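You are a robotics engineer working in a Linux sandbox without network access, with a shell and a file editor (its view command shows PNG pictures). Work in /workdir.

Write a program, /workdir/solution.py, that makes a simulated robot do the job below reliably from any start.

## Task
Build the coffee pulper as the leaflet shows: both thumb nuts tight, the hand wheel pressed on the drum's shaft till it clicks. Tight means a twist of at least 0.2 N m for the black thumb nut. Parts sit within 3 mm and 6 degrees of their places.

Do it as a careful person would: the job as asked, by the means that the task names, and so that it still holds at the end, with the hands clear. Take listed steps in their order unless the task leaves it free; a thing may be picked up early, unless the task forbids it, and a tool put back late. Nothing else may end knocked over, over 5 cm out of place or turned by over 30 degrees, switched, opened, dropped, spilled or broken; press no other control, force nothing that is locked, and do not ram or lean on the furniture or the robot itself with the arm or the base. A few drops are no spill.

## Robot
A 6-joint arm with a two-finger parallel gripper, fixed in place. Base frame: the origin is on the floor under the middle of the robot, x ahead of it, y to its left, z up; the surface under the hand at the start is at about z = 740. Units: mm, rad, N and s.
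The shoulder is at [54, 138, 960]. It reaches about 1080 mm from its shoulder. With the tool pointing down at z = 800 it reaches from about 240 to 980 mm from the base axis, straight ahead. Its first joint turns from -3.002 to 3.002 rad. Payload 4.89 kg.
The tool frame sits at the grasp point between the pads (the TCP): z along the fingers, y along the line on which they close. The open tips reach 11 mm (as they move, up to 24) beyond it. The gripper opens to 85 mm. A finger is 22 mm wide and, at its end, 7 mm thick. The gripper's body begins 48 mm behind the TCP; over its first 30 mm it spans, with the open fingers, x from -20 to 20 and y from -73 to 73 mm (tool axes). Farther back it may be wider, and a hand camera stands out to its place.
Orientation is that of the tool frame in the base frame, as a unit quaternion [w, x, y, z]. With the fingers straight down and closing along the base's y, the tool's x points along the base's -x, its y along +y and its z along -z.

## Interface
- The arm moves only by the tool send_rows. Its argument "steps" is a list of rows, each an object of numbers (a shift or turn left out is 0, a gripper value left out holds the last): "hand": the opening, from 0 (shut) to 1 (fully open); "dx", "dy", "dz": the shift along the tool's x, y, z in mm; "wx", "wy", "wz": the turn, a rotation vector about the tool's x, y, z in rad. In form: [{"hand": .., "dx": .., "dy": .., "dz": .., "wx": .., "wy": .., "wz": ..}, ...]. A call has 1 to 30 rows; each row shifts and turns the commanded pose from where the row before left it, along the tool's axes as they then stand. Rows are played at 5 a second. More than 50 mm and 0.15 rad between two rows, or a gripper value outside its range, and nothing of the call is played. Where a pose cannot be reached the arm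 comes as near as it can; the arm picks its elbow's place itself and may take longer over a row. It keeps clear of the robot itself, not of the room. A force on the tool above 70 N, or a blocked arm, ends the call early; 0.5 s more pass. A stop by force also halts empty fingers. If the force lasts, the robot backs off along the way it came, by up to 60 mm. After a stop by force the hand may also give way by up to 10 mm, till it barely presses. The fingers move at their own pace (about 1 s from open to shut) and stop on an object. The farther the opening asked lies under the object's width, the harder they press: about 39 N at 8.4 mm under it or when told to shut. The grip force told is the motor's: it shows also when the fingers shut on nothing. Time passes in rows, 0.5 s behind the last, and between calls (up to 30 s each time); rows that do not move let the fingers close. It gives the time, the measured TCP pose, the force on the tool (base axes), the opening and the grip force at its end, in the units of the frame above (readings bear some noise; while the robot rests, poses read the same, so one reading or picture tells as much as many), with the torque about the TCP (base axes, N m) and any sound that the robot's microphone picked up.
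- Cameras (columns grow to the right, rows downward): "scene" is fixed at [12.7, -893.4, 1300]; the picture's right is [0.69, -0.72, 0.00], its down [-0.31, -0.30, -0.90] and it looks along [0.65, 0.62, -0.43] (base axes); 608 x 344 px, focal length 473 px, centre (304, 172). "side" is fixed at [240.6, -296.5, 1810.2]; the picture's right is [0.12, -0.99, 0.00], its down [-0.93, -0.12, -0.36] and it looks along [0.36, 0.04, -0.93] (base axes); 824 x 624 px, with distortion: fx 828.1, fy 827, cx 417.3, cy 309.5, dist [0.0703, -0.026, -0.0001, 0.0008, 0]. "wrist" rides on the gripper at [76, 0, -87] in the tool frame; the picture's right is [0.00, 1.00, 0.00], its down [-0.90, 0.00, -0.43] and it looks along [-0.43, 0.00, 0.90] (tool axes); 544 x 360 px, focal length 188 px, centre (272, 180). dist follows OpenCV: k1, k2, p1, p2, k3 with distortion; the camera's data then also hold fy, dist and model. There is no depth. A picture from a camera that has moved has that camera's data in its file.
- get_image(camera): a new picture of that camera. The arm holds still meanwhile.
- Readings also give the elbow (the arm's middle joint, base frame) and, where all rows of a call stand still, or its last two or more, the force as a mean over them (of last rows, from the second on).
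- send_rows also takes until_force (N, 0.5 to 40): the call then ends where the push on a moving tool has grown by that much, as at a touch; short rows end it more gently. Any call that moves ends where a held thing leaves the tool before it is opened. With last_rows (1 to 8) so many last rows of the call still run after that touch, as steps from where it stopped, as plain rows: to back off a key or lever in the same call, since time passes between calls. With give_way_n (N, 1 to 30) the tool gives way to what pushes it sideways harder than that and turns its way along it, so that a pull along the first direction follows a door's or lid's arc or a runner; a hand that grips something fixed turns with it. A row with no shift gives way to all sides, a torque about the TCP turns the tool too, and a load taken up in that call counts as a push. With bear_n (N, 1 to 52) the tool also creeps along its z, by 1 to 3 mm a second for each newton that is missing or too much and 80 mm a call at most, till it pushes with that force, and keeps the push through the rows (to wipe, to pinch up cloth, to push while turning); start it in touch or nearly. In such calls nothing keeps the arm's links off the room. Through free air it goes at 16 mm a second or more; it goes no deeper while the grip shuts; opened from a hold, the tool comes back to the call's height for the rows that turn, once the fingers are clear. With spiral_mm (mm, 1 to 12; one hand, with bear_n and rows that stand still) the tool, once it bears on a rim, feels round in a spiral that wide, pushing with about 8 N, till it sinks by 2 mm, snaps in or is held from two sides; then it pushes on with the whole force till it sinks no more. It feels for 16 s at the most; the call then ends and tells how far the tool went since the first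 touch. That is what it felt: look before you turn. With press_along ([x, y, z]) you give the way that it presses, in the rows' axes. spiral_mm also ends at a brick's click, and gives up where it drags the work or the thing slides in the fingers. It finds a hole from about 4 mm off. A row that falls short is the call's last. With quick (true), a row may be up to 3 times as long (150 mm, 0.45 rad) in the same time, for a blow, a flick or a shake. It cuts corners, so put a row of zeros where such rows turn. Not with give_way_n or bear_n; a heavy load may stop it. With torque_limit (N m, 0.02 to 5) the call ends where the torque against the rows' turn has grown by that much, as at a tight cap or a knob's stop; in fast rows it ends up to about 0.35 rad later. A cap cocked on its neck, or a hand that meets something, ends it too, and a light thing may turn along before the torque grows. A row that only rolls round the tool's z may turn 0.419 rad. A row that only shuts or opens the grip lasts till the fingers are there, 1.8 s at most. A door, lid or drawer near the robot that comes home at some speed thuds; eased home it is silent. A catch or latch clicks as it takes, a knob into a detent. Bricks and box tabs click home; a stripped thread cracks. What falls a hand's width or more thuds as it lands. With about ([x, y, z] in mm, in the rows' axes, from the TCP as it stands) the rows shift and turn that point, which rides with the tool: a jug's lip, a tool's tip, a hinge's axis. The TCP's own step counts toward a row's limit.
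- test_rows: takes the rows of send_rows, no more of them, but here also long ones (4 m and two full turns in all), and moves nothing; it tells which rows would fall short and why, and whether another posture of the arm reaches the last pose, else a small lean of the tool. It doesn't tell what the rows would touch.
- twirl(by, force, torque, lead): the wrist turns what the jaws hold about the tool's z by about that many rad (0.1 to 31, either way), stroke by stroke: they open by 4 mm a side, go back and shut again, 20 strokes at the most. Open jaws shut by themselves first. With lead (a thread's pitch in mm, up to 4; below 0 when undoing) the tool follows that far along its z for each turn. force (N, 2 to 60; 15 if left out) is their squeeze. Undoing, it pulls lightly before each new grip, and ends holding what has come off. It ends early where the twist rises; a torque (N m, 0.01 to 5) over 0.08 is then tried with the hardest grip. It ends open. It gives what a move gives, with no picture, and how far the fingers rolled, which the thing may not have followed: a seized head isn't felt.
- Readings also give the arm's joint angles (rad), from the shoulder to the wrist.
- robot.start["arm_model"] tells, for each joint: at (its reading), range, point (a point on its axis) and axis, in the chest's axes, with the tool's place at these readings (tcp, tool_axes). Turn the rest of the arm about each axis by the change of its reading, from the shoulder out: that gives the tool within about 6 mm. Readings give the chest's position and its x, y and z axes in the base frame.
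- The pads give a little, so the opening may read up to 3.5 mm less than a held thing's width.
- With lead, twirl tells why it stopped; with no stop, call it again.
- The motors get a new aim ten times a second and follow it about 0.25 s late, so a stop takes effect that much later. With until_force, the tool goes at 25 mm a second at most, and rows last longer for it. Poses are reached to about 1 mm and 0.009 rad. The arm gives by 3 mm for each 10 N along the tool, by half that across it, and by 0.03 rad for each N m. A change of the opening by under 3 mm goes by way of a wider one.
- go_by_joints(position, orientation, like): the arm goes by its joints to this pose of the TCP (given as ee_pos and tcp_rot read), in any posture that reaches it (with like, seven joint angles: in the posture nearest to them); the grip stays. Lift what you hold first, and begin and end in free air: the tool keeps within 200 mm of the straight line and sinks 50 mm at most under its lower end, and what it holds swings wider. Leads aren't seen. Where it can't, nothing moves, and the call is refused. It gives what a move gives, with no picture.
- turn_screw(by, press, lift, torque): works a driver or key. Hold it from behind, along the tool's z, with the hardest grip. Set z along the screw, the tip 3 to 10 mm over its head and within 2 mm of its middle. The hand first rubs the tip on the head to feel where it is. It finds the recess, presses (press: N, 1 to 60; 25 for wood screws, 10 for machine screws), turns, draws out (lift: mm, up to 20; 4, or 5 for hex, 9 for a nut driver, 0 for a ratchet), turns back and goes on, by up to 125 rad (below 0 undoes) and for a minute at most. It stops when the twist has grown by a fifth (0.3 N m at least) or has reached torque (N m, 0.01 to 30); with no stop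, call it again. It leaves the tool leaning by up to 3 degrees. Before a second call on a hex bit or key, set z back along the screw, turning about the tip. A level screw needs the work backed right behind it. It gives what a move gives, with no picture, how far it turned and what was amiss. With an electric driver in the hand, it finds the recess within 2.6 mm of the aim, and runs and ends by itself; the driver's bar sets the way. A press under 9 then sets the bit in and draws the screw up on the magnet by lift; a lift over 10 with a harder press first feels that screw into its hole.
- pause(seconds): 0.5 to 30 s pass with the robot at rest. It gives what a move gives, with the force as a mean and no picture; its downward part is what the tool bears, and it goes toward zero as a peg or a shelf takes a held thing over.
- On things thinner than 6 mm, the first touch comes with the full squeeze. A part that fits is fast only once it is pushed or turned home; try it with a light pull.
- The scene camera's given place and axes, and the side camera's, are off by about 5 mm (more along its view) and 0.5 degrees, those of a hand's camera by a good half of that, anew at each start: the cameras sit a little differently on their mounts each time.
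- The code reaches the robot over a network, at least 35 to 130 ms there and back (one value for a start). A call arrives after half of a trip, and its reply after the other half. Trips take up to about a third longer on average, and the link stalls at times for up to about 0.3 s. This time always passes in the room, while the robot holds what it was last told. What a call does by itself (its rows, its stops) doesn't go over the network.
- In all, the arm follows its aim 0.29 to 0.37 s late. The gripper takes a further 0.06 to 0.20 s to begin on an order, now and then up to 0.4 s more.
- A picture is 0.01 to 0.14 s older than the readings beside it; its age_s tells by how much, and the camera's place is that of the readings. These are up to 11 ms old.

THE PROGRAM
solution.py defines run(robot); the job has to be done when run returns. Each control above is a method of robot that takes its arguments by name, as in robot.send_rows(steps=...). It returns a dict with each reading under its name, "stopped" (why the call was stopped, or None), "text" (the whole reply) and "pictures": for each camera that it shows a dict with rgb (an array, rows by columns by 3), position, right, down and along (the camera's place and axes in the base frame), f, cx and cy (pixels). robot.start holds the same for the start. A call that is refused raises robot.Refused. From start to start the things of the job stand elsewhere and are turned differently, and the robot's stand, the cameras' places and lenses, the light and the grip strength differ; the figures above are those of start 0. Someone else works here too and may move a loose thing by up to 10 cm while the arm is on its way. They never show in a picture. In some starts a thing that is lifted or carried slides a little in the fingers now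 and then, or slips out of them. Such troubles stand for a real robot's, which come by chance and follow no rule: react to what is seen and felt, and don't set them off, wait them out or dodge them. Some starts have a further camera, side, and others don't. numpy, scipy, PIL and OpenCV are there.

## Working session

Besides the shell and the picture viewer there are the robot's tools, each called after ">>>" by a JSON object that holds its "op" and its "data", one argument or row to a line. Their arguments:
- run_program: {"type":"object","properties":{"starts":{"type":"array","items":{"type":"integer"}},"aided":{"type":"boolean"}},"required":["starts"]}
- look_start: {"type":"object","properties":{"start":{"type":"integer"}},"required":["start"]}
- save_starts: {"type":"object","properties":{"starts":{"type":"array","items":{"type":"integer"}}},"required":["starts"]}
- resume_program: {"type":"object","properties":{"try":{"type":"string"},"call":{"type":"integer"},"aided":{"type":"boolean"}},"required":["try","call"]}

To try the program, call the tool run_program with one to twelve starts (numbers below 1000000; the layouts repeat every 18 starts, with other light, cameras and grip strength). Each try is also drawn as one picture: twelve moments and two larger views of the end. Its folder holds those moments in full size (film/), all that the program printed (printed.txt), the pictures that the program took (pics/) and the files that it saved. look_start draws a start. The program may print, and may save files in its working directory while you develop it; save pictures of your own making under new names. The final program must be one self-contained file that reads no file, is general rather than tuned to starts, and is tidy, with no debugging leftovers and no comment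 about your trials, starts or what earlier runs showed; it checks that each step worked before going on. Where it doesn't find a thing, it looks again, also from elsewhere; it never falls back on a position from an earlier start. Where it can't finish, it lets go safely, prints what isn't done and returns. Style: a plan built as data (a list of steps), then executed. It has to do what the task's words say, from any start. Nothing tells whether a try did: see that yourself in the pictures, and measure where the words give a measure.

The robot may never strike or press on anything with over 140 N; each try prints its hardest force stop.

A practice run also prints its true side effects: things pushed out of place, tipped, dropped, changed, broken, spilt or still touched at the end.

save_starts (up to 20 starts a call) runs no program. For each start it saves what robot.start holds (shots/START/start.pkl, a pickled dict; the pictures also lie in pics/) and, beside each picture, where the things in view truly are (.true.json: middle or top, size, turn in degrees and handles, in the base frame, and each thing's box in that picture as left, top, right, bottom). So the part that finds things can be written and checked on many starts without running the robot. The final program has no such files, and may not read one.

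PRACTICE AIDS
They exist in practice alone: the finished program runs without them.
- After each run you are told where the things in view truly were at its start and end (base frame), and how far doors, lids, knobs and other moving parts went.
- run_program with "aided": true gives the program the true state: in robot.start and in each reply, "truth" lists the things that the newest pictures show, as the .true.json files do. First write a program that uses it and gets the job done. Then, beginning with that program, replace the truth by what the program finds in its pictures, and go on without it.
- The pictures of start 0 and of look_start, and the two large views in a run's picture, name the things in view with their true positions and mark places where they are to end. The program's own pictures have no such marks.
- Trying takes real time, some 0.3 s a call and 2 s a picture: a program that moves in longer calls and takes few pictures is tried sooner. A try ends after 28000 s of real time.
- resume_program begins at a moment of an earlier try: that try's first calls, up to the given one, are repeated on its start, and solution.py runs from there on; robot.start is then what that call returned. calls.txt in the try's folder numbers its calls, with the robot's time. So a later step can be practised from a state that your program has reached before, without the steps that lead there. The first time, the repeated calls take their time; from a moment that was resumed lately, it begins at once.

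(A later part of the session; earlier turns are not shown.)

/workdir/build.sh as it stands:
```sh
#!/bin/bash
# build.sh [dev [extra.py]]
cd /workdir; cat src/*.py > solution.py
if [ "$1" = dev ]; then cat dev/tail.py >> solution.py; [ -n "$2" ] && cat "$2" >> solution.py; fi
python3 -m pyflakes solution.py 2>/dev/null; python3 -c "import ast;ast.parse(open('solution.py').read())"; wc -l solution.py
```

```bash
cd /workdir && cat src/f_job.py
```

```text
# ---------------------------------------------------------------- the plan

@dataclass(eq=False)
class Step:
    """One part of the leaflet. Poses and offsets count in the frame's axes: x along the drum, y to the back, z up.

    way: the offsets by which the part comes to its seat; the last lies just before the tight place.
    short: how far above its seat it is let go, the best first.
    perches: places on the pulper where it may lie while the hand takes it anew.
    """
    name: str
    kind: Kind
    seat: np.ndarray
    way: tuple
    short: tuple = (0,)
    screw: bool = False
    click: bool = False
    perches: tuple = ()


PLAN = [
    Step("the drum", DRUM, shift(0, 0, 74) @ turn(Y, 90), ((0, 0, 48), (0, 0, 17)), short=(0, 6, 12, 18, 24, 32)),
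    Step("the right bearing cap", CAP, shift(67, 0, 80), ((0, 0, 40), (0, 0, 28))),
    Step("the left bearing cap", CAP, shift(-67, 0, 80), ((0, 0, 40), (0, 0, 28))),
    Step("the right thumb nut", NUT, shift(67, 22, 92), ((0, 0, 22), (0, 0, 10)), short=(6,), screw=True),
    Step("the left thumb nut", NUT, shift(-67, 22, 92), ((0, 0, 22), (0, 0, 10)), short=(6,), screw=True),
    Step("the breast plate", PLATE, shift(0, -39.5, 32), ((0, 0, 68), (0, 0, 53))),
    Step("the bean chute", CHUTE, shift(0, -66.3, 9), ((0, -5, 35), (0, -4, 12), (0, 0, 9.5))),
    Step("the hopper", HOPPER, shift(0, 0, 104), ((0, 0, 32), (0, 0, 18))),
    Step("the hand wheel", WHEEL, shift(86, 0, 74) @ turn(Y, 90), ((36, 0, 0), (25, 0, 0)), click=True,
         perches=(shift(30, -15, 162), shift(-30, -15, 162), shift(0, -40, 162), shift(0, 8, 162))),
]

NUT_TORQUE = 0.3
NUT_PITCH = 1.0
SCREW_GRASP = Grasp(NUT, shift(z=15.5 + tip_reach(26)) @ DOWN, 26)
MOVES_PER_STEP = 14
SURVEY_Z = 1045.0
# Reach and bearing (against the frame's) of the survey's pictures; a further survey takes the other set.
SURVEYS = ([(590, a) for a in (-27, -9, 9, 27)] + [(800, a) for a in (27, 9, -9, -27)],
           [(720, a) for a in (-38, -19, 0, 19, 38)] + [(480, a) for a in (36, 12, -12, -36)])
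# The views from which the camera's mount is measured on the frame: distance, side, behind, yaw and lean.
CALIBRATION = ((230, 0.3, 0.12, -75, 0), (260, -0.3, 0.12, -40, 30), (200, 0, 0.12, 0, 0),
               (260, 0.3, 0.12, 40, 30), (230, -0.3, 0.12, 75, 0), (300, 0, 0.12, 0, -15))


def misfit(kind, T, seat):
    """By how many mm and degrees a pose is off a seat, as far as it matters for the kind."""
    if kind.round or kind is WHEEL:
        return np.linalg.norm((T - seat)[:3, 3]), degrees_between(T[:3, 2], seat[:3, 2])
    return min((gap(T @ twin @ pose(kind.shape.middle), seat @ pose(kind.shape.middle)) for twin in kind.twins), key=sum)


# ---------------------------------------------------------------- the job

class Job:
    def __init__(self, robot):
        self.robot, self.arm, self.vision = robot, Arm(robot), Vision()
        self.bench = Bench(self.arm.kin)
        self.frame = Thing(FRAME, np.eye(4))
        self.seated = {}
        self.part = self.grasp = None
        self.decoys = []
        self.bare = np.zeros((0, 3))
        self.surveys = itertools.cycle(SURVEYS)

    # ------------------------------------------------------------ moving and looking

    def travel(self, T):
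        arm = self.arm
        stop = arm.follow(self.bench.route(arm.aim, T, self.grasp.width if self.grasp else arm.opening, self.grasp) + [T, T])
        self.check_grip()
        if stop or gap(arm.at, T)[0] > 8:
            arm.aim = arm.at
            raise Mishap(stop or "the arm fell short")

    def check_grip(self):
        if self.grasp and self.arm.width < 0.6 * self.grasp.width:
            self.let_go(self.grasp.part_at(self.arm.at).pose)
            raise Mishap("it has slipped out of the fingers")

    def let_go(self, T):
        self.arm.grip(opening_for(self.grasp.width, RELEASE_SPARE))
        self.part.pose, self.grasp = T, None
        self.bench.things.insert(0, self.part)

    def release(self, T):
        self.let_go(T)
        self.arm.line([self.arm.aim @ shift(z=-BACK)], 5, until_force=12)

    def look(self, margin=0.12):
        """A picture from where the hand is. What the hand holds is checked for a slide, then masked out."""
        arm, grasp = self.arm, self.grasp
        view = self.robot.get_image(camera="wrist")["pictures"]["wrist"], arm.at, arm.width, self.vision.mount
        if not grasp:
            return Picture(*view)
        T = self.vision.slid(grasp.part_at(arm.at), arm.at @ shift(z=tip_reach(grasp.width) - 6), Picture(*view), margin)
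        if T is not None:
            self.grasp = Grasp(grasp.kind, inv(T) @ arm.at, grasp.width, doubt=2.0)
        return Picture(*view, self.grasp.part_at(arm.at))

    def look_at(self, target, *view):
        self.travel(self.bench.viewpoint(target, self.arm.width, self.grasp, *view))
        return self.look()

    def look_around(self, target, distance):
        side = 0.45 if apply(inv(self.arm.at), target)[1] < 0 else -0.45
        return [self.look_at(target, distance, *view) for view in ((side, 0.38), (-side, 0.38), (0, -0.05))]

    def move_frame(self, T):
        """Gives the frame, and what sits on it, a new pose. Returns the change."""
        change = T @ inv(self.frame.pose)
        for thing in (self.frame, *self.seated.values()):
            thing.pose = change @ thing.pose
        return change

    def check_frame(self, pictures):
        seen = self.vision.fit(self.frame, pictures, self.bench.others(self.frame), NUDGED)
        if seen.points > 80 and seen.score < 0.18 or gap(seen.pose, self.frame.pose)[0] > 5:
            raise Mishap("the frame has moved")
        return self.move_frame(seen.pose)

    # ------------------------------------------------------------ finding things

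    def bearings(self):
        """Where the frame may be: toward the largest patch of its blue in each first picture, then all round the front."""
        for data in self.robot.start["pictures"].values():
            blue = (self.vision.tinted(log_colours(np.asarray(data["rgb"])), BLUE) > 0.35).astype(np.uint8)
            _, _, stats, centres = cv2.connectedComponentsWithStats(cv2.erode(blue, np.ones((3, 3))))
            for u, v in centres[1:][np.argsort(-stats[1:, cv2.CC_STAT_AREA])[:1]]:
                ray = (np.multiply(u - data["cx"], data["right"]) + np.multiply(v - data["cy"], data["down"])) / data["f"] + data["along"]
                point = data["position"] + ray * (TABLE_Z + 50 - data["position"][2]) / min(ray[2], -0.01)
                if 300 < np.linalg.norm((point - self.arm.kin.base[:3, 3])[:2]) < 1000:
                    yield self.bench.bearing(point)
        yield from (self.bench.bearing(self.arm.at[:3, 3]), 0, 50, -50)

    def scan(self, bearing):
        """Pictures of the table round a bearing, and the frame as it shows in them."""
        pictures = []
        for reach, angle in next(self.surveys):
            self.travel(pose((*self.arm.kin.base[:2, 3], SURVEY_Z)) @ turn(Z, bearing + angle) @ shift(reach) @ DOWN)
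            pictures.append(self.look())
        self.vision.balance(pictures)
        middle = apply(self.arm.kin.base @ turn(Z, bearing), (660, 0, 0))
        return pictures, self.vision.locate(FRAME, pictures, [], middle, 360)

    def begin(self):
        """Finds the frame, measures the camera's mount on it, and finds everything else."""
        for bearing in self.bearings():
            pictures, self.frame = self.scan(bearing)
            if self.frame.score > 0.8 * LIKELY:
                break
        else:
            raise Mishap("the frame is nowhere to be seen")
        self.bench.things = [self.frame, self.vision.locate(LEAFLET, pictures, [self.frame], self.frame.middle, 520)]
        self.bench.cruise_floor = TABLE_Z + 80
        close = [self.look_at(self.frame.middle, *view) for view in CALIBRATION]
        for reaches in ((6, 5, 4, 3, 3, 2), (3, 2, 1.5, 1.5, 1, 1, 1)):
            self.frame.pose = self.vision.fit(self.frame, pictures + close, [], LEVEL, reaches, calibrate=True).pose
        self.take_stock(pictures)
        self.bench.cruise_floor = TABLE_Z + 50

    def survey(self):
        pictures, frame = self.scan(self.bench.bearing(self.frame.middle))
        known = self.vision.judge(self.frame, pictures, list(self.seated.values()), LEVEL)
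        if max(known.score, frame.score) < 0.6 * LIKELY:
            raise Mishap("the frame is nowhere to be seen")
        self.move_frame(max(known, frame, key=lambda thing: thing.score).pose)
        self.take_stock(pictures)

    def take_stock(self, pictures):
        """Confirms what is known, searches for the rest, the large things first, and notes where the table is bare."""
        things = [self.frame, *self.seated.values()]
        wanted = [LEAFLET, *sorted((step.kind for step in PLAN if step not in self.seated), key=lambda kind: -kind.shape.radius), BOARD, BOARD]
        for thing in [thing for thing in self.bench.things if thing not in things]:
            seen = self.vision.resolve(thing, pictures, self.bench.others(thing))
            if seen.score > 1.4 * LIKELY and thing.kind in wanted:
                things.append(seen)
                wanted.remove(thing.kind)
        for kind in wanted:
            thing = self.sight(kind, pictures, things + [decoy for decoy in self.decoys if decoy.kind is kind], self.frame.middle, 520)
            if thing.score > LIKELY or kind is LEAFLET:
                things.append(thing)
            elif kind.pinches:
                self.decoys = []
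        self.bench.things = things
        view = Overhead(self.vision, pictures, WOOD, self.frame.middle[:2] - 450, 10, 90)
        bare = cv2.erode((view.layer(TABLE_Z)[8] > 0.12).astype(np.uint8), cv2.getStructuringElement(cv2.MORPH_ELLIPSE, (15, 15)), borderValue=0)
        self.bare = np.array([(*(view.corner + 20 * cell[::-1]), TABLE_Z) for cell in np.argwhere(bare[::2, ::2])]).reshape(-1, 3)

    def sight(self, kind, pictures, others, around, half):
        """The best match for a kind within a square."""
        found = self.vision.locate(kind, pictures, others, around, half)
        # The plate's faces look alike, so it keeps the heading that it has beside the drum.
        if kind is PLATE and any(other.kind is DRUM and other.pose[:3, 2] @ found.pose[:3, 0] < -0.9 for other in others):
            found.pose = found.pose @ turn(Z, 180)
        return found

    def inspect(self, part):
        """Looks at a loose part from close by, and follows it if it has been moved."""
        for _ in range(3):
            target, others = part.middle, self.bench.others(part)
            pictures = self.look_around(target, 150 + part.kind.shape.radius)
            seen = self.vision.resolve(part, pictures, others)
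            found = self.sight(part.kind, pictures, others, target, 130)
            if found.score > seen.score + 0.04:
                seen = found
            if seen.score < 1.2 * LIKELY:
                break
            part.pose, part.score = seen.pose, seen.score
            if np.linalg.norm(part.middle - target) < 30:
                return
        self.discard(part)
        raise Mishap("it is not where it was")

    def discard(self, part):
        self.bench.things.remove(part)
        self.decoys.append(part)

    def loose(self):
        return [thing for thing in self.bench.things if thing.kind.pinches and thing not in self.seated.values()]

    # ------------------------------------------------------------ choosing a move

    def rest_poses(self, part):
        """Poses for a part on the two roomiest handy spots of the bare table."""
        room = np.full(len(self.bare), 170.0)
        for thing in self.bench.others(part):
            room = np.minimum(room, thing.kind.shape.depth(apply(inv(thing.pose), self.bare + 5 * Z)) + 70 * (thing.kind is BOARD))
        merit = room - 0.4 * np.abs(np.linalg.norm((self.bare - self.arm.kin.base[:3, 3])[:, :2], axis=1) - 520)
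        merit[room < part.kind.shape.radius + 25] = -np.inf
        spots = []
        while len(spots) < 2 and np.isfinite(merit).any():
            spots.append(self.bare[merit.argmax()])
            merit[np.linalg.norm(self.bare - spots[-1], axis=1) < 150] = -np.inf
        return [pose(spot) @ turn(Z, yaw) @ rest for rest in part.kind.rests for spot in spots for yaw in distinct_yaws(part.kind, rest)[::5]]

    def distance_to_seat(self, part, step):
        return np.linalg.norm(part.middle - apply(self.frame.pose @ step.seat, part.kind.shape.middle))

    def choose(self, part, step):
        """The part's next move, and whether that brings it to its seat; None if there is no way."""
        F = self.frame.pose
        way = step.way @ F[:3, :3].T
        source = Site(self.bench, part, part.pose, way if self.distance_to_seat(part, step) < 25 else LIFT)
        perches = [F @ perch @ turn(Z, yaw) for perch in step.perches for yaw in range(0, 360, 30)]
        rests = lru_cache(lambda: [Site(self.bench, part, T) for T in self.rest_poses(part) + perches])
        for short in step.short:
            goal = Site(self.bench, part, F @ shift(z=short) @ step.seat, way, RELEASE_SPARE)
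            move = link(goal, goal) and first_move(source, goal, rests)
            if move:
                return move, move.target is goal
        return None

    def make_room(self, part, step):
        """Moves away a loose neighbour that keeps the fingers from the part."""
        for other in sorted(self.loose(), key=lambda thing: np.linalg.norm(thing.middle - part.middle))[1:3]:
            self.bench.things.remove(other)
            helps = self.choose(part, step)
            self.bench.things.append(other)
            if helps:
                self.inspect(other)
                source = Site(self.bench, other, other.pose)
                moves = [link(source, Site(self.bench, other, T)) for T in self.rest_poses(other) if T[2, 2] > 0.99 or other.kind is DRUM]
                if any(moves):
                    move = min(filter(None, moves), key=lambda move: move.cost)
                    self.pick(other, move)
                    return self.set_down(move.end)
        raise Mishap("there is no way to grasp it")

    # ------------------------------------------------------------ picking and placing

    def pick(self, part, move):
        arm, grasp = self.arm, move.grasp
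        part.pose, arm.opening = move.start, opening_for(grasp.width, PICK_SPARE)
        self.travel(part.pose @ grasp.tool @ shift(z=-BACK))
        seen = self.vision.judge(part, [self.look()], self.bench.others(part), NUDGED)
        if seen.points > 30 and seen.score < 0.45 * part.score or np.linalg.norm(seen.middle - part.middle) > 3:
            raise Mishap("it has been moved")
        T = seen.pose @ grasp.tool
        blocked = arm.line([T @ shift(z=-12)], 4, until_force=8)
        if not blocked:
            arm.settle(T @ shift(z=-12))
            blocked = arm.line([arm.aim @ shift(z=12)], 2.5, until_force=6) and gap(arm.at, T)[0] > 2
        if not blocked:
            arm.grip(0)
        if blocked or abs(arm.width - grasp.width) > 2.5:
            self.bench.misses.append(T)
            if arm.width < 0.5 * grasp.width:
                self.discard(part)
            arm.grip(opening_for(grasp.width, PICK_SPARE))
            arm.line([arm.aim @ shift(z=-BACK)], 5, until_force=12)
            raise Mishap("the fingers did not get hold of it")
        miss = apply(inv(T), arm.at[:3, 3])
        self.part, self.grasp, self.decoys = part, Grasp(part.kind, grasp.tool @ shift(miss[0], 0, miss[2]), grasp.width), []
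        self.bench.things.remove(part)
        stop = arm.line([pose(offset) @ arm.aim for offset in move.source.way[::-1]], 4, until_force=18)
        self.check_grip()
        if stop:
            self.bench.misses.append(T)
            self.release(seen.pose)
            raise Mishap("it does not come free")

    def stops(self, T, way):
        """The tool's poses along a way to a pose of the part, checked for the part as it is held now."""
        site = Site(self.bench, self.part, T, way, RELEASE_SPARE, [self.grasp], -OVERLAP)
        site.check(0, 0)
        if np.isinf(site.costs[0, 0]):
            raise Mishap("it does not lie well in the fingers")
        return [pose(offset) @ T @ self.grasp.tool for offset in way]

    def set_down(self, T):
        """Lowers the held part till it rests at a pose, and lets go."""
        self.travel(self.stops(T, LIFT)[0])
        self.look()
        start = self.stops(T, LIFT)[0]
        self.arm.line([start, shift(z=-LIFT[0][2] - 5) @ start], 2.5, until_force=4)
        self.check_grip()
        self.release(T)

    def fit_in(self, T, way, step):
        """Brings the held part to its seat, and lets go."""
        pictures = [self.look_at(self.frame.middle, 280, 0.5)]
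        T = self.check_frame(pictures) @ T
        self.travel(self.stops(T, way)[0])
        for margin in (0.12, 0.04, 0.04):
            T = self.check_frame(pictures + [self.look(margin)]) @ T
            stops, pictures = self.stops(T, way), []
            if self.push_home(T, stops, way[-1], step.click):
                return self.release(T)
            self.arm.line(stops[::-1], 3, until_force=15)
            self.check_grip()
        raise Mishap("it does not go in")

    def push_home(self, T, stops, last, click):
        """Feels the part along its way, and round in a spiral where it is held up. Returns whether it has arrived."""
        arm, out, doubt = self.arm, unit(last), self.grasp.doubt
        arm.heard = ""

        def left():
            return (self.grasp.part_at(arm.at).middle - apply(T, self.part.kind.shape.middle)) @ out

        def clicked():
            return "snap" in arm.heard or "click" in arm.heard

        if not arm.line(stops, 2.5, until_force=7):
            arm.settle(stops[-1], inv(self.grasp.tool)[:3, 3])
            arm.line([pose(-last - 5 * out) @ arm.aim], 2, until_force=7)
        self.check_grip()
        if left() > 2 - 2 * doubt and not clicked():
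            arm.follow([arm.aim] * 2, bear_n=8, spiral_mm=3 + doubt, press_along=list(-out @ arm.aim[:3, :3]))
            self.check_grip()
        if click and left() < 6 and not clicked():
            arm.line([pose(-10 * out) @ arm.aim], 1, until_force=10)
        return clicked() if click else left() < 2.5 + doubt

    def lay_aside(self):
        """Sets what the hand holds down on the bare table."""
        for lift in (0, 5, 12):
            sites = [Site(self.bench, self.part, shift(z=lift) @ T, grasps=[self.grasp]) for T in self.rest_poses(self.part)]
            moves = [move for site in sites for move in [link(site, site)] if move]
            if moves:
                move = min(moves, key=lambda move: move.cost - 2 * move.end[2, 2])
                return self.set_down(move.end)
        raise Mishap("there is no place to set it down")

    def screw_down(self, nut, step):
        """Turns a nut that sits on its stud till it is tight."""
        arm, T = self.arm, self.frame.pose @ shift(z=step.short[0]) @ step.seat
        site = Site(self.bench, nut, T, grasps=[SCREW_GRASP])
        move = link(site, site)
        if not move:
            raise Mishap("the hand cannot get over the nut")
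        tool, arm.opening = move.end @ SCREW_GRASP.tool, opening_for(SCREW_GRASP.width, PICK_SPARE)
        self.travel(tool @ shift(z=-BACK))
        arm.line([tool], 4, until_force=8)
        arm.settle(tool)
        tight = any("torque" in (arm.twirl(by=31, force=15, torque=NUT_TORQUE, lead=NUT_PITCH) or "") for _ in range(5))
        arm.line([arm.aim @ shift(z=-BACK)], 5, until_force=12)
        if not tight:
            raise Mishap("the nut does not get tight")
        nut.pose = self.frame.pose @ step.seat

    # ------------------------------------------------------------ the steps

    def sits(self, part, step, pictures):
        """Whether pictures show a part in its seat. It takes the pose that they show."""
        others, seat = self.bench.others(part), Thing(part.kind, self.frame.pose @ step.seat)
        close = self.vision.judge(seat, pictures, others, SEATED, (2, 1.5, 1))
        loose = self.vision.judge(seat, pictures, others, LOOSE)
        seen = close if close.score > 0.75 * loose.score else loose
        off, angle = misfit(part.kind, seen.pose, seat.pose)
        good = seen.score > 0.8 * LIKELY and off < 2.5 and angle < 5
        part.pose = seat.pose if good else seen.pose
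        return good

    def carry(self, part, step):
        """Makes a part's next move. Returns whether that has brought it to its seat."""
        choice = self.choose(part, step)
        if not choice:
            self.make_room(part, step)
            return False
        move, last = choice
        self.pick(part, move)
        if last:
            self.fit_in(move.end, move.target.way, step)
            part.pose = self.frame.pose @ step.seat
        else:
            self.set_down(move.end)
        return last

    def advance(self, step):
        """Makes one move for a step, and checks the step if that was its last."""
        parts = [thing for thing in self.loose() if thing.kind is step.kind]
        if not parts:
            raise Mishap("it is not in sight")
        part = min(parts, key=lambda thing: self.distance_to_seat(thing, step))
        self.inspect(part)
        there = self.distance_to_seat(part, step) < (8 if step.screw else 2) and not step.click
        if there or self.carry(part, step):
            if step.screw:
                self.screw_down(part, step)
            pictures = self.look_around(part.middle, 200)
            self.check_frame(pictures)
            if not self.sits(part, step, pictures) and not step.click:
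                raise Mishap("it does not sit right")
            self.seated[step] = part

    def recover(self):
        """Draws the hand back and empties it."""
        away = pose(LIFT[0]) @ self.arm.aim if self.grasp else self.arm.aim @ shift(z=-BACK)
        if self.bench.room(self.arm.aim, self.arm.width, self.bench.things, self.grasp) < 5 and self.arm.kin.reaches(away):
            self.arm.line([away], 4, until_force=15)
            self.check_grip()
        if self.grasp:
            self.lay_aside()

    def do(self, step):
        """Works at a step till it is done, looking over the whole table after each mishap. Returns whether it is done."""
        upset = False
        for _ in range(MOVES_PER_STEP):
            try:
                if upset:
                    self.recover()
                    self.survey()
                upset = False
                self.advance(step)
            except (Mishap, self.robot.Refused) as mishap:
                print(f"{step.name}: {mishap}")
                upset = True
            if step in self.seated:
                return True
        return False

    def finish(self):
        """Leaves the hand empty and clear of everything."""
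        self.recover()
        self.travel(self.bench.climb(self.arm.aim, SURVEY_Z)[-1])


def run(robot):
    job = Job(robot)
    try:
        job.begin()
        for step in PLAN:
            if not job.do(step):
                break
            print(f"{step.name}: in place")
        job.finish()
    except (Mishap, robot.Refused) as mishap:
        print(mishap)
    left = [step.name for step in PLAN if step not in job.seated]
    print("Not done: " + ", ".join(left) if left else "The pulper is built.")
```

```bash
cd /workdir && ./build.sh dev && cat dev/tail.py
```

```text
1556 solution.py


# ---- dev only
import pickle as _pk, time as _tm, functools as _ft, traceback as _tb, builtins as _bi
_N=[0]; _T0=_tm.time(); _LOG=open('log.txt','w',buffering=1); _OUT=[]
def _p(*a): _bi.print(*a,file=_LOG)
def print(*a):
    _p('##',*a)
    s=' '.join(map(str,a))
    if 'in place' not in s: _OUT.append(f'c{_C[0]} '+s[4:60])
def _r(x,n=1): return str((np.round(np.asarray(x,float),n)+0.0).tolist()).replace(' ','').replace('.0,',',').replace('.0]',']')
def _wrap(cls,name,before=None,after=None):
    f=getattr(cls,name)
    @_ft.wraps(f)
    def g(self,*a,**k):
        s=before(self,*a,**k) if before else None
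        r=f(self,*a,**k)
        if after: after(self,s,r,*a,**k)
        return r
    setattr(cls,name,g)
def _d(A,B): M=inv(B)@A; return f'{_r(M[:3,3])}{_r(np.degrees(rotvec(M)))}'
def _t(j): return f"[{j.arm.reply['t']:.0f}|c{_C[0]}|p{_N[0]}]"
_C=[0]; _LAST={}
class _Rob:
    def __init__(s,r): s._r=r; s.start=r.start; s.Refused=r.Refused
    def __getattr__(s,n):
        def f(**k):
            r=getattr(s._r,n)(**k); _C[0]+=1; _LAST[n]=r
            if n!='get_image' and (r.get('heard') or n=='twirl' and r['stopped'] or 'spiral_mm' in k or (r['stopped'] and 'as was asked' not in r['stopped'])): _p('   !',n,f'c{_C[0]}',r['t'],(r['stopped'] or '').replace('; the commanded pose is now the measured one','')[:150],r.get('heard') or '',r.get('fingers rolled') or '',_r(r['force'],0),r['grip_width'])
            return r
        return f
def _true(j,k,at):
    ts=[t for t in _LAST['get_image'].get('truth') or [] if t['name'].split()[-1]==k.name]
    if not ts: return ''
    t=min(ts,key=lambda t:np.linalg.norm(t['centre']-at)); return f"TRUE{_r(t['centre']-at,0)}t{t['tilt']}"
def _after_look(j,s,r,*a):
    im=_LAST['get_image']; _N[0]+=1
    _pk.dump(dict(pic=im['pictures']['wrist'],truth=im.get('truth'),at=j.arm.at,width=j.arm.width,mount=j.vision.mount,wood=j.vision.wood,call=_C[0],things=[(t.kind.name,t.pose) for t in j.bench.things],bare=j.bare,grasp=s and (s.kind.name,s.tool,s.width)),open(f'p{_N[0]:03d}.pkl','wb'))
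    if s and s is not j.grasp: _p(f'    p{_N[0]} SLID',_d(inv(j.grasp.tool)@s.tool,np.eye(4)),_true(j,s.kind,j.grasp.part_at(j.arm.at).middle),'was',_true(j,s.kind,s.part_at(j.arm.at).middle))
_wrap(Job,'look',lambda j,*a:j.grasp,_after_look)
def _stock(j,s,r,p): _p(_t(j),'stock',' '.join(f'{t.kind.name[:2]}{_r(t.middle,0)}{t.score:.2f}' for t in j.bench.things if t not in j.seated.values() and not any(u.kind is t.kind and np.linalg.norm(u.middle-t.middle)<8 and u.score for u in s)),'bare',len(j.bare))
_wrap(Job,'take_stock',lambda j,p:list(j.bench.things),_stock)
_wrap(Job,'inspect',lambda j,p:p.pose,lambda j,s,r,p:_p(_t(j),'inspect',p.kind.name,_r(p.middle,0),f'{p.score:.2f} moved {np.linalg.norm(p.middle-apply(s,p.kind.shape.middle)):.0f} rest {np.argmax([p.pose[2,:3]@q[2,:3] for q in p.kind.rests])} tilt {min(degrees_between(p.pose[2,:3],q[2,:3]) for q in p.kind.rests):.0f}',_true(j,p.kind,p.middle)))
_wrap(Job,'choose',None,lambda j,s,r,p,st:_p('    choose',r and f'cost {r[0].cost:.1f} w{r[0].grasp.width} g{r[0].grasp.cost:.1f} lean {degrees_between((r[0].start@r[0].grasp.tool)[:3,2],-Z):.0f}>{degrees_between((r[0].end@r[0].grasp.tool)[:3,2],-Z):.0f} '+('' if r[1] else 'VIA '+_r(r[0].end[:3,3],0))))
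_FITS=[]
_wrap(Vision,'judge',None,lambda v,s,r,*a,**k:(_FITS.append(r),_FITS.__delitem__(slice(0,-10))))
_wrap(Job,'pick',None,lambda j,s,r,p,m:_p(f'    picked c{_C[0]} w',j.arm.width,f'seen {_FITS[-1].score:.2f} n{_FITS[-1].points}'))
def _cf(j,s,r,p):
    if gap(s,j.frame.pose)[0]>0.8 or gap(s,j.frame.pose)[1]>0.4: _p(f'    p{_N[0]} frame',_d(j.frame.pose,s),_true(j,FRAME,j.frame.middle))
_wrap(Job,'check_frame',lambda j,p:j.frame.pose,_cf)
def _off(j,T): return _r((j.grasp.part_at(j.arm.at).middle-apply(T,j.grasp.kind.shape.middle))@j.frame.pose[:3,:3])
_wrap(Job,'push_home',lambda j,T,*a:_true(j,j.grasp.kind,j.grasp.part_at(j.arm.at).middle),lambda j,s,r,T,*a:_p(_t(j),' push',s,'->',_off(j,T),'F',_r(j.arm.force@j.frame.pose[:3,:3],0),r))
def _sits(j,s,r,p,st,pics):
    S=j.frame.pose@st.seat
    _p(_t(j),' sits',r,f'{_FITS[-2].score:.2f}/{_FITS[-1].score:.2f} n{_FITS[-1].points}',_r(misfit(p.kind,_FITS[-1].pose,S)),_true(j,p.kind,apply(S,p.kind.shape.middle)))
_wrap(Job,'sits',None,_sits)
_run=run
def run(robot):
    try: _run(_Rob(robot))
    except Exception: _p(_tb.format_exc()); _OUT.append(_tb.format_exc()[-500:])
    _bi.print('\n'.join(_OUT[-8:]),f'{_tm.time()-_T0:.0f}s')
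```

>>> {"op": "run_program", "data": {
  "starts": [0,1,8,11],
  "aided": true
}}

```text
start 0: the program ran to its end; ended at 1066 s after 394 calls; force stops 0; side effects: none; picture: runs/015_start0/film.png
truly, at the start (base frame, mm): pulper frame middle [569.0, -200.0, 799.0], turned 36.0 degrees; copper drum middle [651.0, 49.0, 777.0], turned -175.0 degrees; breast plate middle [738.0, 62.0, 785.0], turned -85.0 degrees; bean chute middle [556.0, 37.0, 769.0], turned -85.0 degrees; bearing cap middle [750.0, -260.0, 746.0], turned 38.0 degrees; bearing cap middle [627.0, -578.0, 755.0], turned -102.0 degrees; cherry hopper middle [767.0, -556.0, 778.0], turned 24.0 degrees; black thumb nut middle [517.0, -452.0, 752.0], turned 144.0 degrees; black thumb nut middle [539.0, -366.0, 752.0], turned 42.0 degrees; hand wheel middle [609.0, -446.0, 775.0], turned -93.0 degrees; left coffee pulper parts board middle [642.0, 54.0, 753.0], turned -85.0 degrees; yellow face cloth middle [706.0, 263.0, 760.0], its own corners [[608.0, 277.0, 743.0], [685.0, 205.0, 743.0], [879.0, 282.0, 743.0], [675.0, 373.0, 745.0]], 34% lying open
truly, at the end (base frame, mm): pulper frame middle [569.0, -200.0, 799.0], turned 36.0 degrees; copper drum middle [572.0, -175.0, 813.0], turned 127.0 degrees; breast plate middle [581.0, -216.0, 808.0], turned 36.0 degrees; bean chute middle [598.0, -238.0, 770.0], turned 36.0 degrees; bearing cap middle [612.0, -146.0, 826.0], turned 36.0 degrees; bearing cap middle [504.0, -225.0, 826.0], turned 36.0 degrees; cherry hopper middle [561.0, -189.0, 873.0], turned 36.0 degrees; black thumb nut middle [491.0, -207.0, 844.0], turned 29.0 degrees; black thumb nut middle [599.0, -128.0, 844.0], turned 38.0 degrees;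 hand wheel middle [648.0, -119.0, 812.0], turned -54.0 degrees; coffee pulper leaflet middle [927.0, -107.0, 873.0], turned -88.0 degrees; left coffee pulper parts board middle [643.0, 54.0, 753.0], turned -85.0 degrees
c271 bean chute: it has slipped out of the fingers
c394 pulper is built. 852s

start 1: the program ran to its end; ended at 1169 s after 441 calls; force stops 0; side effects: pulper hopper is still touched; picture: runs/015_start1/film.png
truly, at the start (base frame, mm): pulper frame middle [650.0, -452.0, 799.0], turned -46.0 degrees; copper drum middle [826.0, -253.0, 777.0], turned 133.0 degrees; breast plate middle [890.0, -312.0, 785.0], turned -137.0 degrees; bean chute middle [757.0, -185.0, 769.0], turned -137.0 degrees; bearing cap middle [412.0, -370.0, 746.0], turned 49.0 degrees; bearing cap middle [499.0, -534.0, 752.0], turned 88.0 degrees; cherry hopper middle [520.0, -663.0, 778.0], turned -135.0 degrees; black thumb nut middle [693.0, -591.0, 752.0], turned 179.0 degrees; black thumb nut middle [438.0, -805.0, 761.0], turned -117.0 degrees; hand wheel middle [360.0, -583.0, 775.0], turned -157.0 degrees; left coffee pulper parts board middle [824.0, -242.0, 753.0], turned -137.0 degrees
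truly, at the end (base frame, mm): pulper frame middle [650.0, -452.0, 799.0], turned -46.0 degrees; copper drum middle [674.0, -452.0, 813.0], turned 44.0 degrees; breast plate middle [635.0, -467.0, 808.0], turned -46.0 degrees; bean chute middle [616.0, -486.0, 770.0], turned -46.0 degrees; bearing cap middle [615.0, -392.0, 826.0], turned 134.0 degrees; bearing cap middle [709.0, -487.0, 826.0], turned 134.0 degrees; cherry hopper middle [528.0, -367.0, 816.0], turned -69.0 degrees; black thumb nut middle [725.0, -473.0, 844.0], turned 98.0 degrees; black thumb nut middle [632.0, -376.0, 844.0], turned -76.0 degrees; hand wheel middle [360.0, -583.0, 775.0], turned -157.0 degrees; right coffee pulper parts board middle [435.0, -654.0, 744.0], turned -135.0 degrees; left coffee pulper parts board middle [824.0, -242.0, 753.0], turned -137.0 degrees; coffee pulper leaflet middle [788.0, -693.0, 873.0], turned -136.0 degrees
c441 hopper: there is no clear way for the arm
c441 hopper: there is no clear way for the arm
c441 hopper: there is no clear way for the arm
c441 hopper: there is no clear way for the arm
c441 hopper: there is no clear way for the arm
c441 hopper: there is no clear way for the arm
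c441 e is no clear way for the arm
c441 done: the hopper, the hand wheel 931s

start 8: the program ran to its end; ended at 990 s after 347 calls; force stops 0; side effects: none; picture: runs/015_start8/film.png
truly, at the start (base frame, mm): pulper frame middle [453.0, 481.0, 799.0], turned 110.0 degrees; copper drum middle [351.0, 752.0, 777.0], turned -148.0 degrees; breast plate middle [422.0, 804.0, 785.0], turned -58.0 degrees; bean chute middle [272.0, 697.0, 769.0], turned -58.0 degrees; bearing cap middle [700.0, 242.0, 752.0], turned -73.0 degrees; bearing cap middle [833.0, 376.0, 755.0], turned -64.0 degrees; cherry hopper middle [770.0, 486.0, 778.0], turned -49.0 degrees; black thumb nut middle [764.0, 352.0, 761.0], turned -3.0 degrees; black thumb nut middle [610.0, 265.0, 752.0], turned -50.0 degrees; hand wheel middle [638.0, 395.0, 775.0], turned 148.0 degrees
truly, at the end (base frame, mm): pulper frame middle [453.0, 481.0, 799.0], turned 110.0 degrees; copper drum middle [430.0, 490.0, 813.0], turned -160.0 degrees; breast plate middle [473.0, 487.0, 808.0], turned 110.0 degrees; bean chute middle [497.0, 496.0, 770.0], turned 110.0 degrees; bearing cap middle [413.0, 538.0, 826.0], turned -70.0 degrees; bearing cap middle [459.0, 411.0, 826.0], turned 110.0 degrees; cherry hopper middle [441.0, 476.0, 873.0], turned 110.0 degrees; black thumb nut middle [438.0, 404.0, 844.0], turned -74.0 degrees; black thumb nut middle [392.0, 530.0, 844.0], turned -44.0 degrees; hand wheel middle [397.0, 579.0, 812.0], turned -159.0 degrees; left coffee pulper parts board middle [341.0, 753.0, 753.0], turned -58.0 degrees; coffee pulper leaflet middle [796.0, 748.0, 873.0], turned -45.0 degrees
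c347 pulper is built. 784s

start 11: the program ran to its end; ended at 818 s after 346 calls; force stops 0; side effects: none; picture: runs/015_start11/film.png
truly, at the start (base frame, mm): pulper frame middle [755.0, -422.0, 799.0], turned 74.0 degrees; copper drum middle [913.0, -206.0, 777.0], turned 137.0 degrees; breast plate middle [981.0, -261.0, 785.0], turned -133.0 degrees; bean chute middle [840.0, -143.0, 769.0], turned -133.0 degrees; bearing cap middle [518.0, -353.0, 746.0], turned -139.0 degrees; bearing cap middle [712.0, -582.0, 746.0], turned 70.0 degrees; cherry hopper middle [626.0, -627.0, 778.0], turned -135.0 degrees; black thumb nut middle [617.0, -792.0, 752.0], turned 6.0 degrees; black thumb nut middle [553.0, -570.0, 761.0], turned 4.0 degrees; hand wheel middle [402.0, -514.0, 771.0], turned -79.0 degrees; right coffee pulper parts board middle [541.0, -619.0, 744.0], turned -135.0 degrees
truly, at the end (base frame, mm): pulper frame middle [755.0, -422.0, 799.0], turned 74.0 degrees; copper drum middle [913.0, -206.0, 777.0], turned 137.0 degrees; breast plate middle [981.0, -261.0, 785.0], turned -133.0 degrees; bean chute middle [840.0, -143.0, 769.0], turned -133.0 degrees; bearing cap middle [518.0, -353.0, 746.0], turned -139.0 degrees; bearing cap middle [712.0, -582.0, 746.0], turned 70.0 degrees; cherry hopper middle [626.0, -627.0, 778.0], turned -135.0 degrees; black thumb nut middle [617.0, -792.0, 752.0], turned 6.0 degrees; black thumb nut middle [553.0, -570.0, 761.0], turned 4.0 degrees; hand wheel middle [402.0, -514.0, 771.0], turned -79.0 degrees; left coffee pulper parts board middle [911.0, -195.0, 753.0], turned -133.0 degrees; yellow face cloth middle [1110.0, -101.0, 760.0], its own corners [[1050.0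, -22.0, 743.0], [1054.0, -126.0, 743.0], [1245.0, -209.0, 743.0], [1165.0, -1.0, 745.0]], 34% lying open
c212 drum: it has been moved
c236 drum: it has been moved
c262 drum: it has been moved
c269 drum: the arm fell short
c295 drum: it has been moved
c319 drum: it has been moved
c345 drum: it has been moved
c346 done: the drum, the right bearing cap, the left bearing  709s
```

```bash
cd /workdir; for s in 0 1; do echo == $s; cat runs/015_start$s/log.txt | cut -c1-220; done
```

```text
== 0
[48|c28|p14] stock dr[652,50,776]0.54 ho[767,-556,778]0.43 pl[738,62,785]0.55 wh[609,-446,775]0.53 ch[556,37,769]0.50 ca[750,-260,746]0.50 ca[627,-578,755]0.42 nu[517,-451,752]0.59 nu[539,-366,752]0.49 bo[673,-503,744]0.
[86|c34|p17] inspect drum [652,49,776] 0.51 moved 0 rest 0 tilt 0 TRUE[-1,0,1]t90
    choose cost 1.9 w56 g0.0 lean 0>55 
    picked c45 w 55.6 seen 0.34 n138
[127|c54|p20]  push TRUE[1,0,1]t90 -> [-0.4,0.7,-0.8] F [0,-1,-3] True
[140|c62|p23]  sits True 0.47/0.47 n358 [0.7,0.5] TRUE[0,0,-1]t90
## the drum: in place
[148|c68|p26] inspect cap [750,-260,746] 0.53 moved 0 rest 0 tilt 0 TRUE[0,0,0]t0
    choose cost 2.5 w64 g0.8 lean 0>0 
    picked c81 w 63.8 seen 0.72 n132
[187|c90|p29]  push TRUE[-1,0,0]t0 -> [-0.4,-0.1,-0.2] F [0,1,0] True
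[199|c98|p32]  sits True 0.54/0.55 n306 [1,2.3] TRUE[0,-1,0]t0
## the right bearing cap: in place
[208|c104|p35] inspect cap [627,-578,755] 0.49 moved 0 rest 0 tilt 0 TRUE[0,0,0]t0
    choose cost 2.6 w64 g0.8 lean 0>0 
    picked c113 w 64.0 seen 0.39 n132
   ! send_rows c126 262.9    [0,-1,-1] 64.0
[263|c126|p38]  push TRUE[0,0,0]t0 -> [-1,-0.5,0.3] F [-1,0,-1] True
[275|c134|p41]  sits True 0.53/0.52 n345 [0.3,2.9] TRUE[0,0,0]t0
## the left bearing cap: in place
[283|c140|p44] inspect nut [539,-366,752] 0.47 moved 0 rest 0 tilt 0 TRUE[0,0,0]t0
    choose cost 0.3 w26 g0.0 lean 0>0 
    picked c152 w 26.8 seen 0.46 n76
   ! send_rows c161 319.4 stopped in row 2: it sank and bears again, or is held from two sides   [0,0,0] 26.8
[319|c161|p47]  push TRUE[0,0,0]t0 -> [-0.5,0.2,-0.1] F [0,0,0] True
   ! twirl c172 499.7 the twist at the wrist rose to the torque asked for  3.997 [0,0,0] 40.8
[509|c179|p50]  sits True 0.46/0.49 n219 [1.5,2.2] TRUE[-1,-1,0]t0
## the right thumb nut: in place
[518|c185|p53] inspect nut [517,-451,752] 0.50 moved 0 rest 0 tilt 0 TRUE[0,-1,0]t0
    choose cost 0.3 w26 g0.0 lean 0>0 
    picked c194 w 25.5 seen 0.47 n76
[547|c201|p56]  push TRUE[0,0,0]t0 -> [-0.4,-0.1,-0.1] F [-1,0,0] True
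   ! twirl c214 726.4 the twist at the wrist rose to the torque asked for  4.451 [-1,0,0] 41.0
[736|c221|p59]  sits True 0.47/0.48 n219 [0.6,1.2] TRUE[0,0,0]t0
## the left thumb nut: in place
[745|c227|p62] inspect plate [738,62,785] 0.59 moved 1 rest 0 tilt 0 TRUE[0,0,0]t0
    choose cost 1.0 w10 g0.2 lean 0>0 
    picked c235 w 10.1 seen 0.70 n86
[783|c246|p65]  push TRUE[0,0,-1]t0 -> [0.4,0.8,0.3] F [-1,0,-2] True
[795|c254|p68]  sits True 0.71/0.71 n442 [1,0.4] TRUE[-1,0,0]t0
## the breast plate: in place
[803|c260|p71] inspect chute [556,38,769] 0.51 moved 0 rest 0 tilt 0 TRUE[0,-1,0]t0
    choose cost 1.3 w56 g0.3 lean 0>0 
    picked c269 w 56.0 seen 0.44 n187
   ! send_rows c270 822.3 stopped in row 10: the held thing left the tool   [0,-1,0] 0.0
## the bean chute: it has slipped out of the fingers
[855|c290|p81] stock ch[596,8,769]0.38 bare 208
[888|c296|p84] inspect chute [596,9,769] 0.53 moved 1 rest 0 tilt 0 TRUE[-1,-1,0]t0
    choose cost 1.3 w56 g0.3 lean 0>0 
    picked c309 w 55.9 seen 0.44 n187
[928|c319|p87]  push TRUE[0,0,0]t0 -> [0.2,0.4,1.2] F [0,0,0] True
[943|c327|p90]  sits True 0.56/0.56 n284 [1.6,1.7] TRUE[1,0,1]t0
## the bean chute: in place
[952|c333|p93] inspect hopper [766,-555,778] 0.46 moved 1 rest 0 tilt 0 TRUE[1,-1,0]t0
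    choose cost 0.8 w12 g0.1 lean 15>15 
    picked c344 w 12.4 seen 0.48 n348
[991|c355|p96]  push TRUE[0,0,0]t0 -> [0.5,0.3,-0.5] F [0,-1,0] True
[1003|c363|p99]  sits True 0.40/0.42 n1329 [1.4,0.4] TRUE[-1,0,0]t0
## the hopper: in place
[1011|c369|p102] inspect wheel [609,-446,775] 0.56 moved 0 rest 0 tilt 0 TRUE[0,0,0]t0
    choose cost 3.4 w18 g0.4 lean 45>60 
    picked c377 w 17.9 seen 0.45 n324
    p105 frame [-1.4,-0.4,0][0,0,0.2] TRUE[1,0,0]t0
   ! send_rows c385 1049.2 stopped in row 15: the force on the tool changed by as much as was asked; the commanded pose now lies on the row's line, as far along as the tool got snap  [0,1,-4] 17.9
[1049|c385|p105]  push TRUE[0,-1,0]t88 -> [-0.4,0.8,0.4] F [1,1,-4] True
[1063|c393|p108]  sits True 0.47/0.50 n478 [1.1,0.7] TRUE[0,-1,-1]t90
## the hand wheel: in place
## The pulper is built.
== 1
[47|c28|p14] stock dr[826,-252,776]0.60 ho[520,-663,778]0.47 pl[889,-312,785]0.59 wh[359,-583,776]0.59 ch[756,-185,769]0.59 ca[499,-533,753]0.64 ca[412,-370,746]0.57 nu[693,-591,752]0.67 nu[437,-805,761]0.55 bo[807,-235,
[82|c34|p17] inspect drum [826,-252,776] 0.56 moved 0 rest 0 tilt 0 TRUE[0,-1,1]t90
    choose cost 1.9 w56 g0.0 lean 5>55 
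    picked c46 w 55.7 seen 0.41 n141
[128|c58|p20]  push TRUE[0,-1,1]t90 -> [-0.2,0.3,-0.8] F [1,1,-3] True
[141|c66|p23]  sits True 0.58/0.61 n303 [1.6,0.4] TRUE[-1,0,0]t90
## the drum: in place
[149|c72|p26] inspect cap [499,-533,753] 0.73 moved 1 rest 0 tilt 10 TRUE[0,-1,-1]t15
    choose cost 2.4 w64 g0.8 lean 10>0 
    picked c79 w 63.9 seen 0.38 n129
    p28 SLID [1.4,0.1,-0.2][0,-11.3,0] TRUE[0,0,0]t10 was TRUE[1,-1,0]t10
   ! send_rows c88 180.8 stopped in row 2: it sank and bears again, or is held from two sides   [-1,1,1] 63.9
[181|c88|p29]  push TRUE[-1,0,1]t1 -> [0.4,0.1,-0.7] F [-1,0,1] True
[192|c96|p32]  sits True 0.58/0.62 n294 [1,0.8] TRUE[0,0,0]t0
## the right bearing cap: in place
[202|c102|p35] inspect cap [412,-370,746] 0.60 moved 0 rest 0 tilt 0 TRUE[0,0,0]t0
    choose cost 2.4 w64 g0.8 lean 0>0 
    picked c114 w 64.3 seen 0.61 n132
[241|c123|p38]  push TRUE[0,0,-1]t0 -> [-0.2,-0.8,-0.2] F [1,-1,1] True
[252|c131|p41]  sits True 0.61/0.62 n388 [1,2.5] TRUE[-1,-1,0]t0
## the left bearing cap: in place
[259|c137|p44] inspect nut [692,-591,752] 0.52 moved 0 rest 0 tilt 0 TRUE[1,0,0]t0
    choose cost 0.5 w26 g0.0 lean 0>0 
    picked c149 w 26.8 seen 0.36 n76
[293|c159|p47]  push TRUE[0,-1,0]t0 -> [0.4,0.3,0.2] F [3,2,-1] True
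   ! twirl c170 483.8 the twist at the wrist rose to the torque asked for  4.049 [-1,0,0] 39.1
[494|c177|p50]  sits True 0.47/0.47 n233 [0.6,1.6] TRUE[0,-1,0]t0
## the right thumb nut: in place
[503|c183|p53] inspect nut [437,-805,761] 0.49 moved 0 rest 0 tilt 0 TRUE[1,0,0]t0
    choose cost 0.5 w26 g0.0 lean 0>0 
    picked c192 w 26.8 seen 0.33 n77
[532|c199|p56]  push TRUE[1,0,1]t0 -> [0.1,-0.1,0.1] F [0,0,0] True
   ! twirl c213 722.8 the twist at the wrist rose to the torque asked for  4.049 [0,0,0] 38.7
[734|c220|p59]  sits True 0.48/0.49 n214 [1,2.1] TRUE[1,0,0]t0
## the left thumb nut: in place
[741|c226|p62] inspect plate [889,-312,785] 0.64 moved 0 rest 0 tilt 0 TRUE[1,0,0]t0
    choose cost 1.3 w10 g0.2 lean 0>0 
    picked c238 w 10.0 seen 0.77 n95
   ! send_rows c249 800.3    [6,-1,6] 10.0
[800|c249|p65]  push TRUE[0,0,-5]t0 -> [0.6,0.4,4.2] F [5,3,6] False
    p66 SLID [2.7,-0.1,1.4][0,-1.5,0.1] TRUE[3,-1,-3]t3 was TRUE[1,-1,-4]t3
   ! send_rows c253 809.1 stopped in row 2: it sank and bears again, or is held from two sides   [1,2,-2] 10.0
[809|c253|p66]  push TRUE[3,-1,-3]t3 -> [-1.3,-0.8,3] F [-1,2,-2] True
[820|c261|p69]  sits True 0.74/0.75 n358 [1,0.2] TRUE[1,0,0]t0
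## the breast plate: in place
[829|c267|p72] inspect chute [756,-185,769] 0.70 moved 0 rest 0 tilt 0 TRUE[1,0,0]t0
    choose cost 0.9 w56 g0.3 lean 0>0 
    picked c276 w 56.2 seen 0.65 n187
   ! send_rows c277 848.5 stopped in row 12: the held thing left the tool thud  [0,0,0] 0.1
## the bean chute: it has slipped out of the fingers
[881|c297|p82] stock ch[777,-309,769]0.58 bo[824,-242,744]0.74 bo[435,-653,744]0.66 bare 237
[903|c303|p85] inspect chute [777,-309,769] 0.63 moved 0 rest 0 tilt 0 TRUE[0,-1,0]t0
    choose cost 0.9 w56 g0.3 lean 0>0 
    picked c310 w 55.9 seen 0.62 n187
   ! send_rows c322 939.3 stopped in row 2: it sank and bears again, or is held from two sides   [0,-1,1] 55.9
[939|c322|p88]  push TRUE[0,1,-1]t0 -> [1.5,0.7,1] F [1,-1,1] True
[954|c330|p91]  sits True 0.68/0.69 n335 [1.7,0.8] TRUE[1,-1,1]t0
## the bean chute: in place
[961|c336|p94] inspect hopper [520,-662,778] 0.58 moved 1 rest 0 tilt 0 TRUE[0,-1,0]t0
    choose cost 0.2 w12 g0.0 lean 0>0 
    picked c346 w 11.9 seen 0.49 n346
    p96 SLID [3.3,0.1,1.9][-0.2,-0.6,-0.1] TRUE[2,-3,-3]t0 was TRUE[0,-1,-5]t0
   ! send_rows c355 997.2 stopped in row 2: it sank and bears again, or is held from two sides   [0,-1,0] 12.5
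[997|c355|p97]  push TRUE[2,-2,-3]t1 -> [-0.1,-4.4,8.6] F [1,-1,0] False
   ! send_rows c363 1014.3 stopped in row 2: it sank and bears again, or is held from two sides   [-1,-1,1] 12.8
[1014|c363|p98]  push TRUE[3,-1,-3]t3 -> [3,-0.4,7.6] F [0,-1,1] False
   ! send_rows c370 1027.8 stopped in row 2: it sank and bears again, or is held from two sides   [-1,0,1] 12.2
[1028|c370|p99]  push TRUE[3,-1,-3]t3 -> [-0.6,-5.2,7.3] F [0,-1,1] False
## the hopper: it does not go in
[1066|c392|p108] stock  bare 107
[1078|c398|p111] inspect hopper [460,-284,769] 0.56 moved 0 rest 0 tilt 0 TRUE[1,-1,0]t0
    choose cost 0.1 w12 g0.0 lean 0>0 
    picked c405 w 11.8 seen 0.62 n351
   ! send_rows c406 1094.1 stopped in row 13: the held thing left the tool thud  [0,0,-1] 0.2
## the hopper: it has slipped out of the fingers
[1126|c426|p121] stock ho[529,-366,788]0.52 bare 228
[1150|c432|p124] inspect hopper [528,-366,788] 0.52 moved 1 rest 2 tilt 4 TRUE[0,0,-1]t71
    choose cost 1.9 w12 g0.4 lean 26>45 
    picked c441 w 11.9 seen 0.43 n333
## the hopper: there is no clear way for the arm
## the hopper: there is no clear way for the arm
## the hopper: there is no clear way for the arm
## the hopper: there is no clear way for the arm
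## the hopper: there is no clear way for the arm
## the hopper: there is no clear way for the arm
## the hopper: there is no clear way for the arm
## the hopper: there is no clear way for the arm
## the hopper: there is no clear way for the arm
## the hopper: there is no clear way for the arm
## the hopper: there is no clear way for the arm
## the hopper: there is no clear way for the arm
## there is no clear way for the arm
## Not done: the hopper, the hand wheel
```

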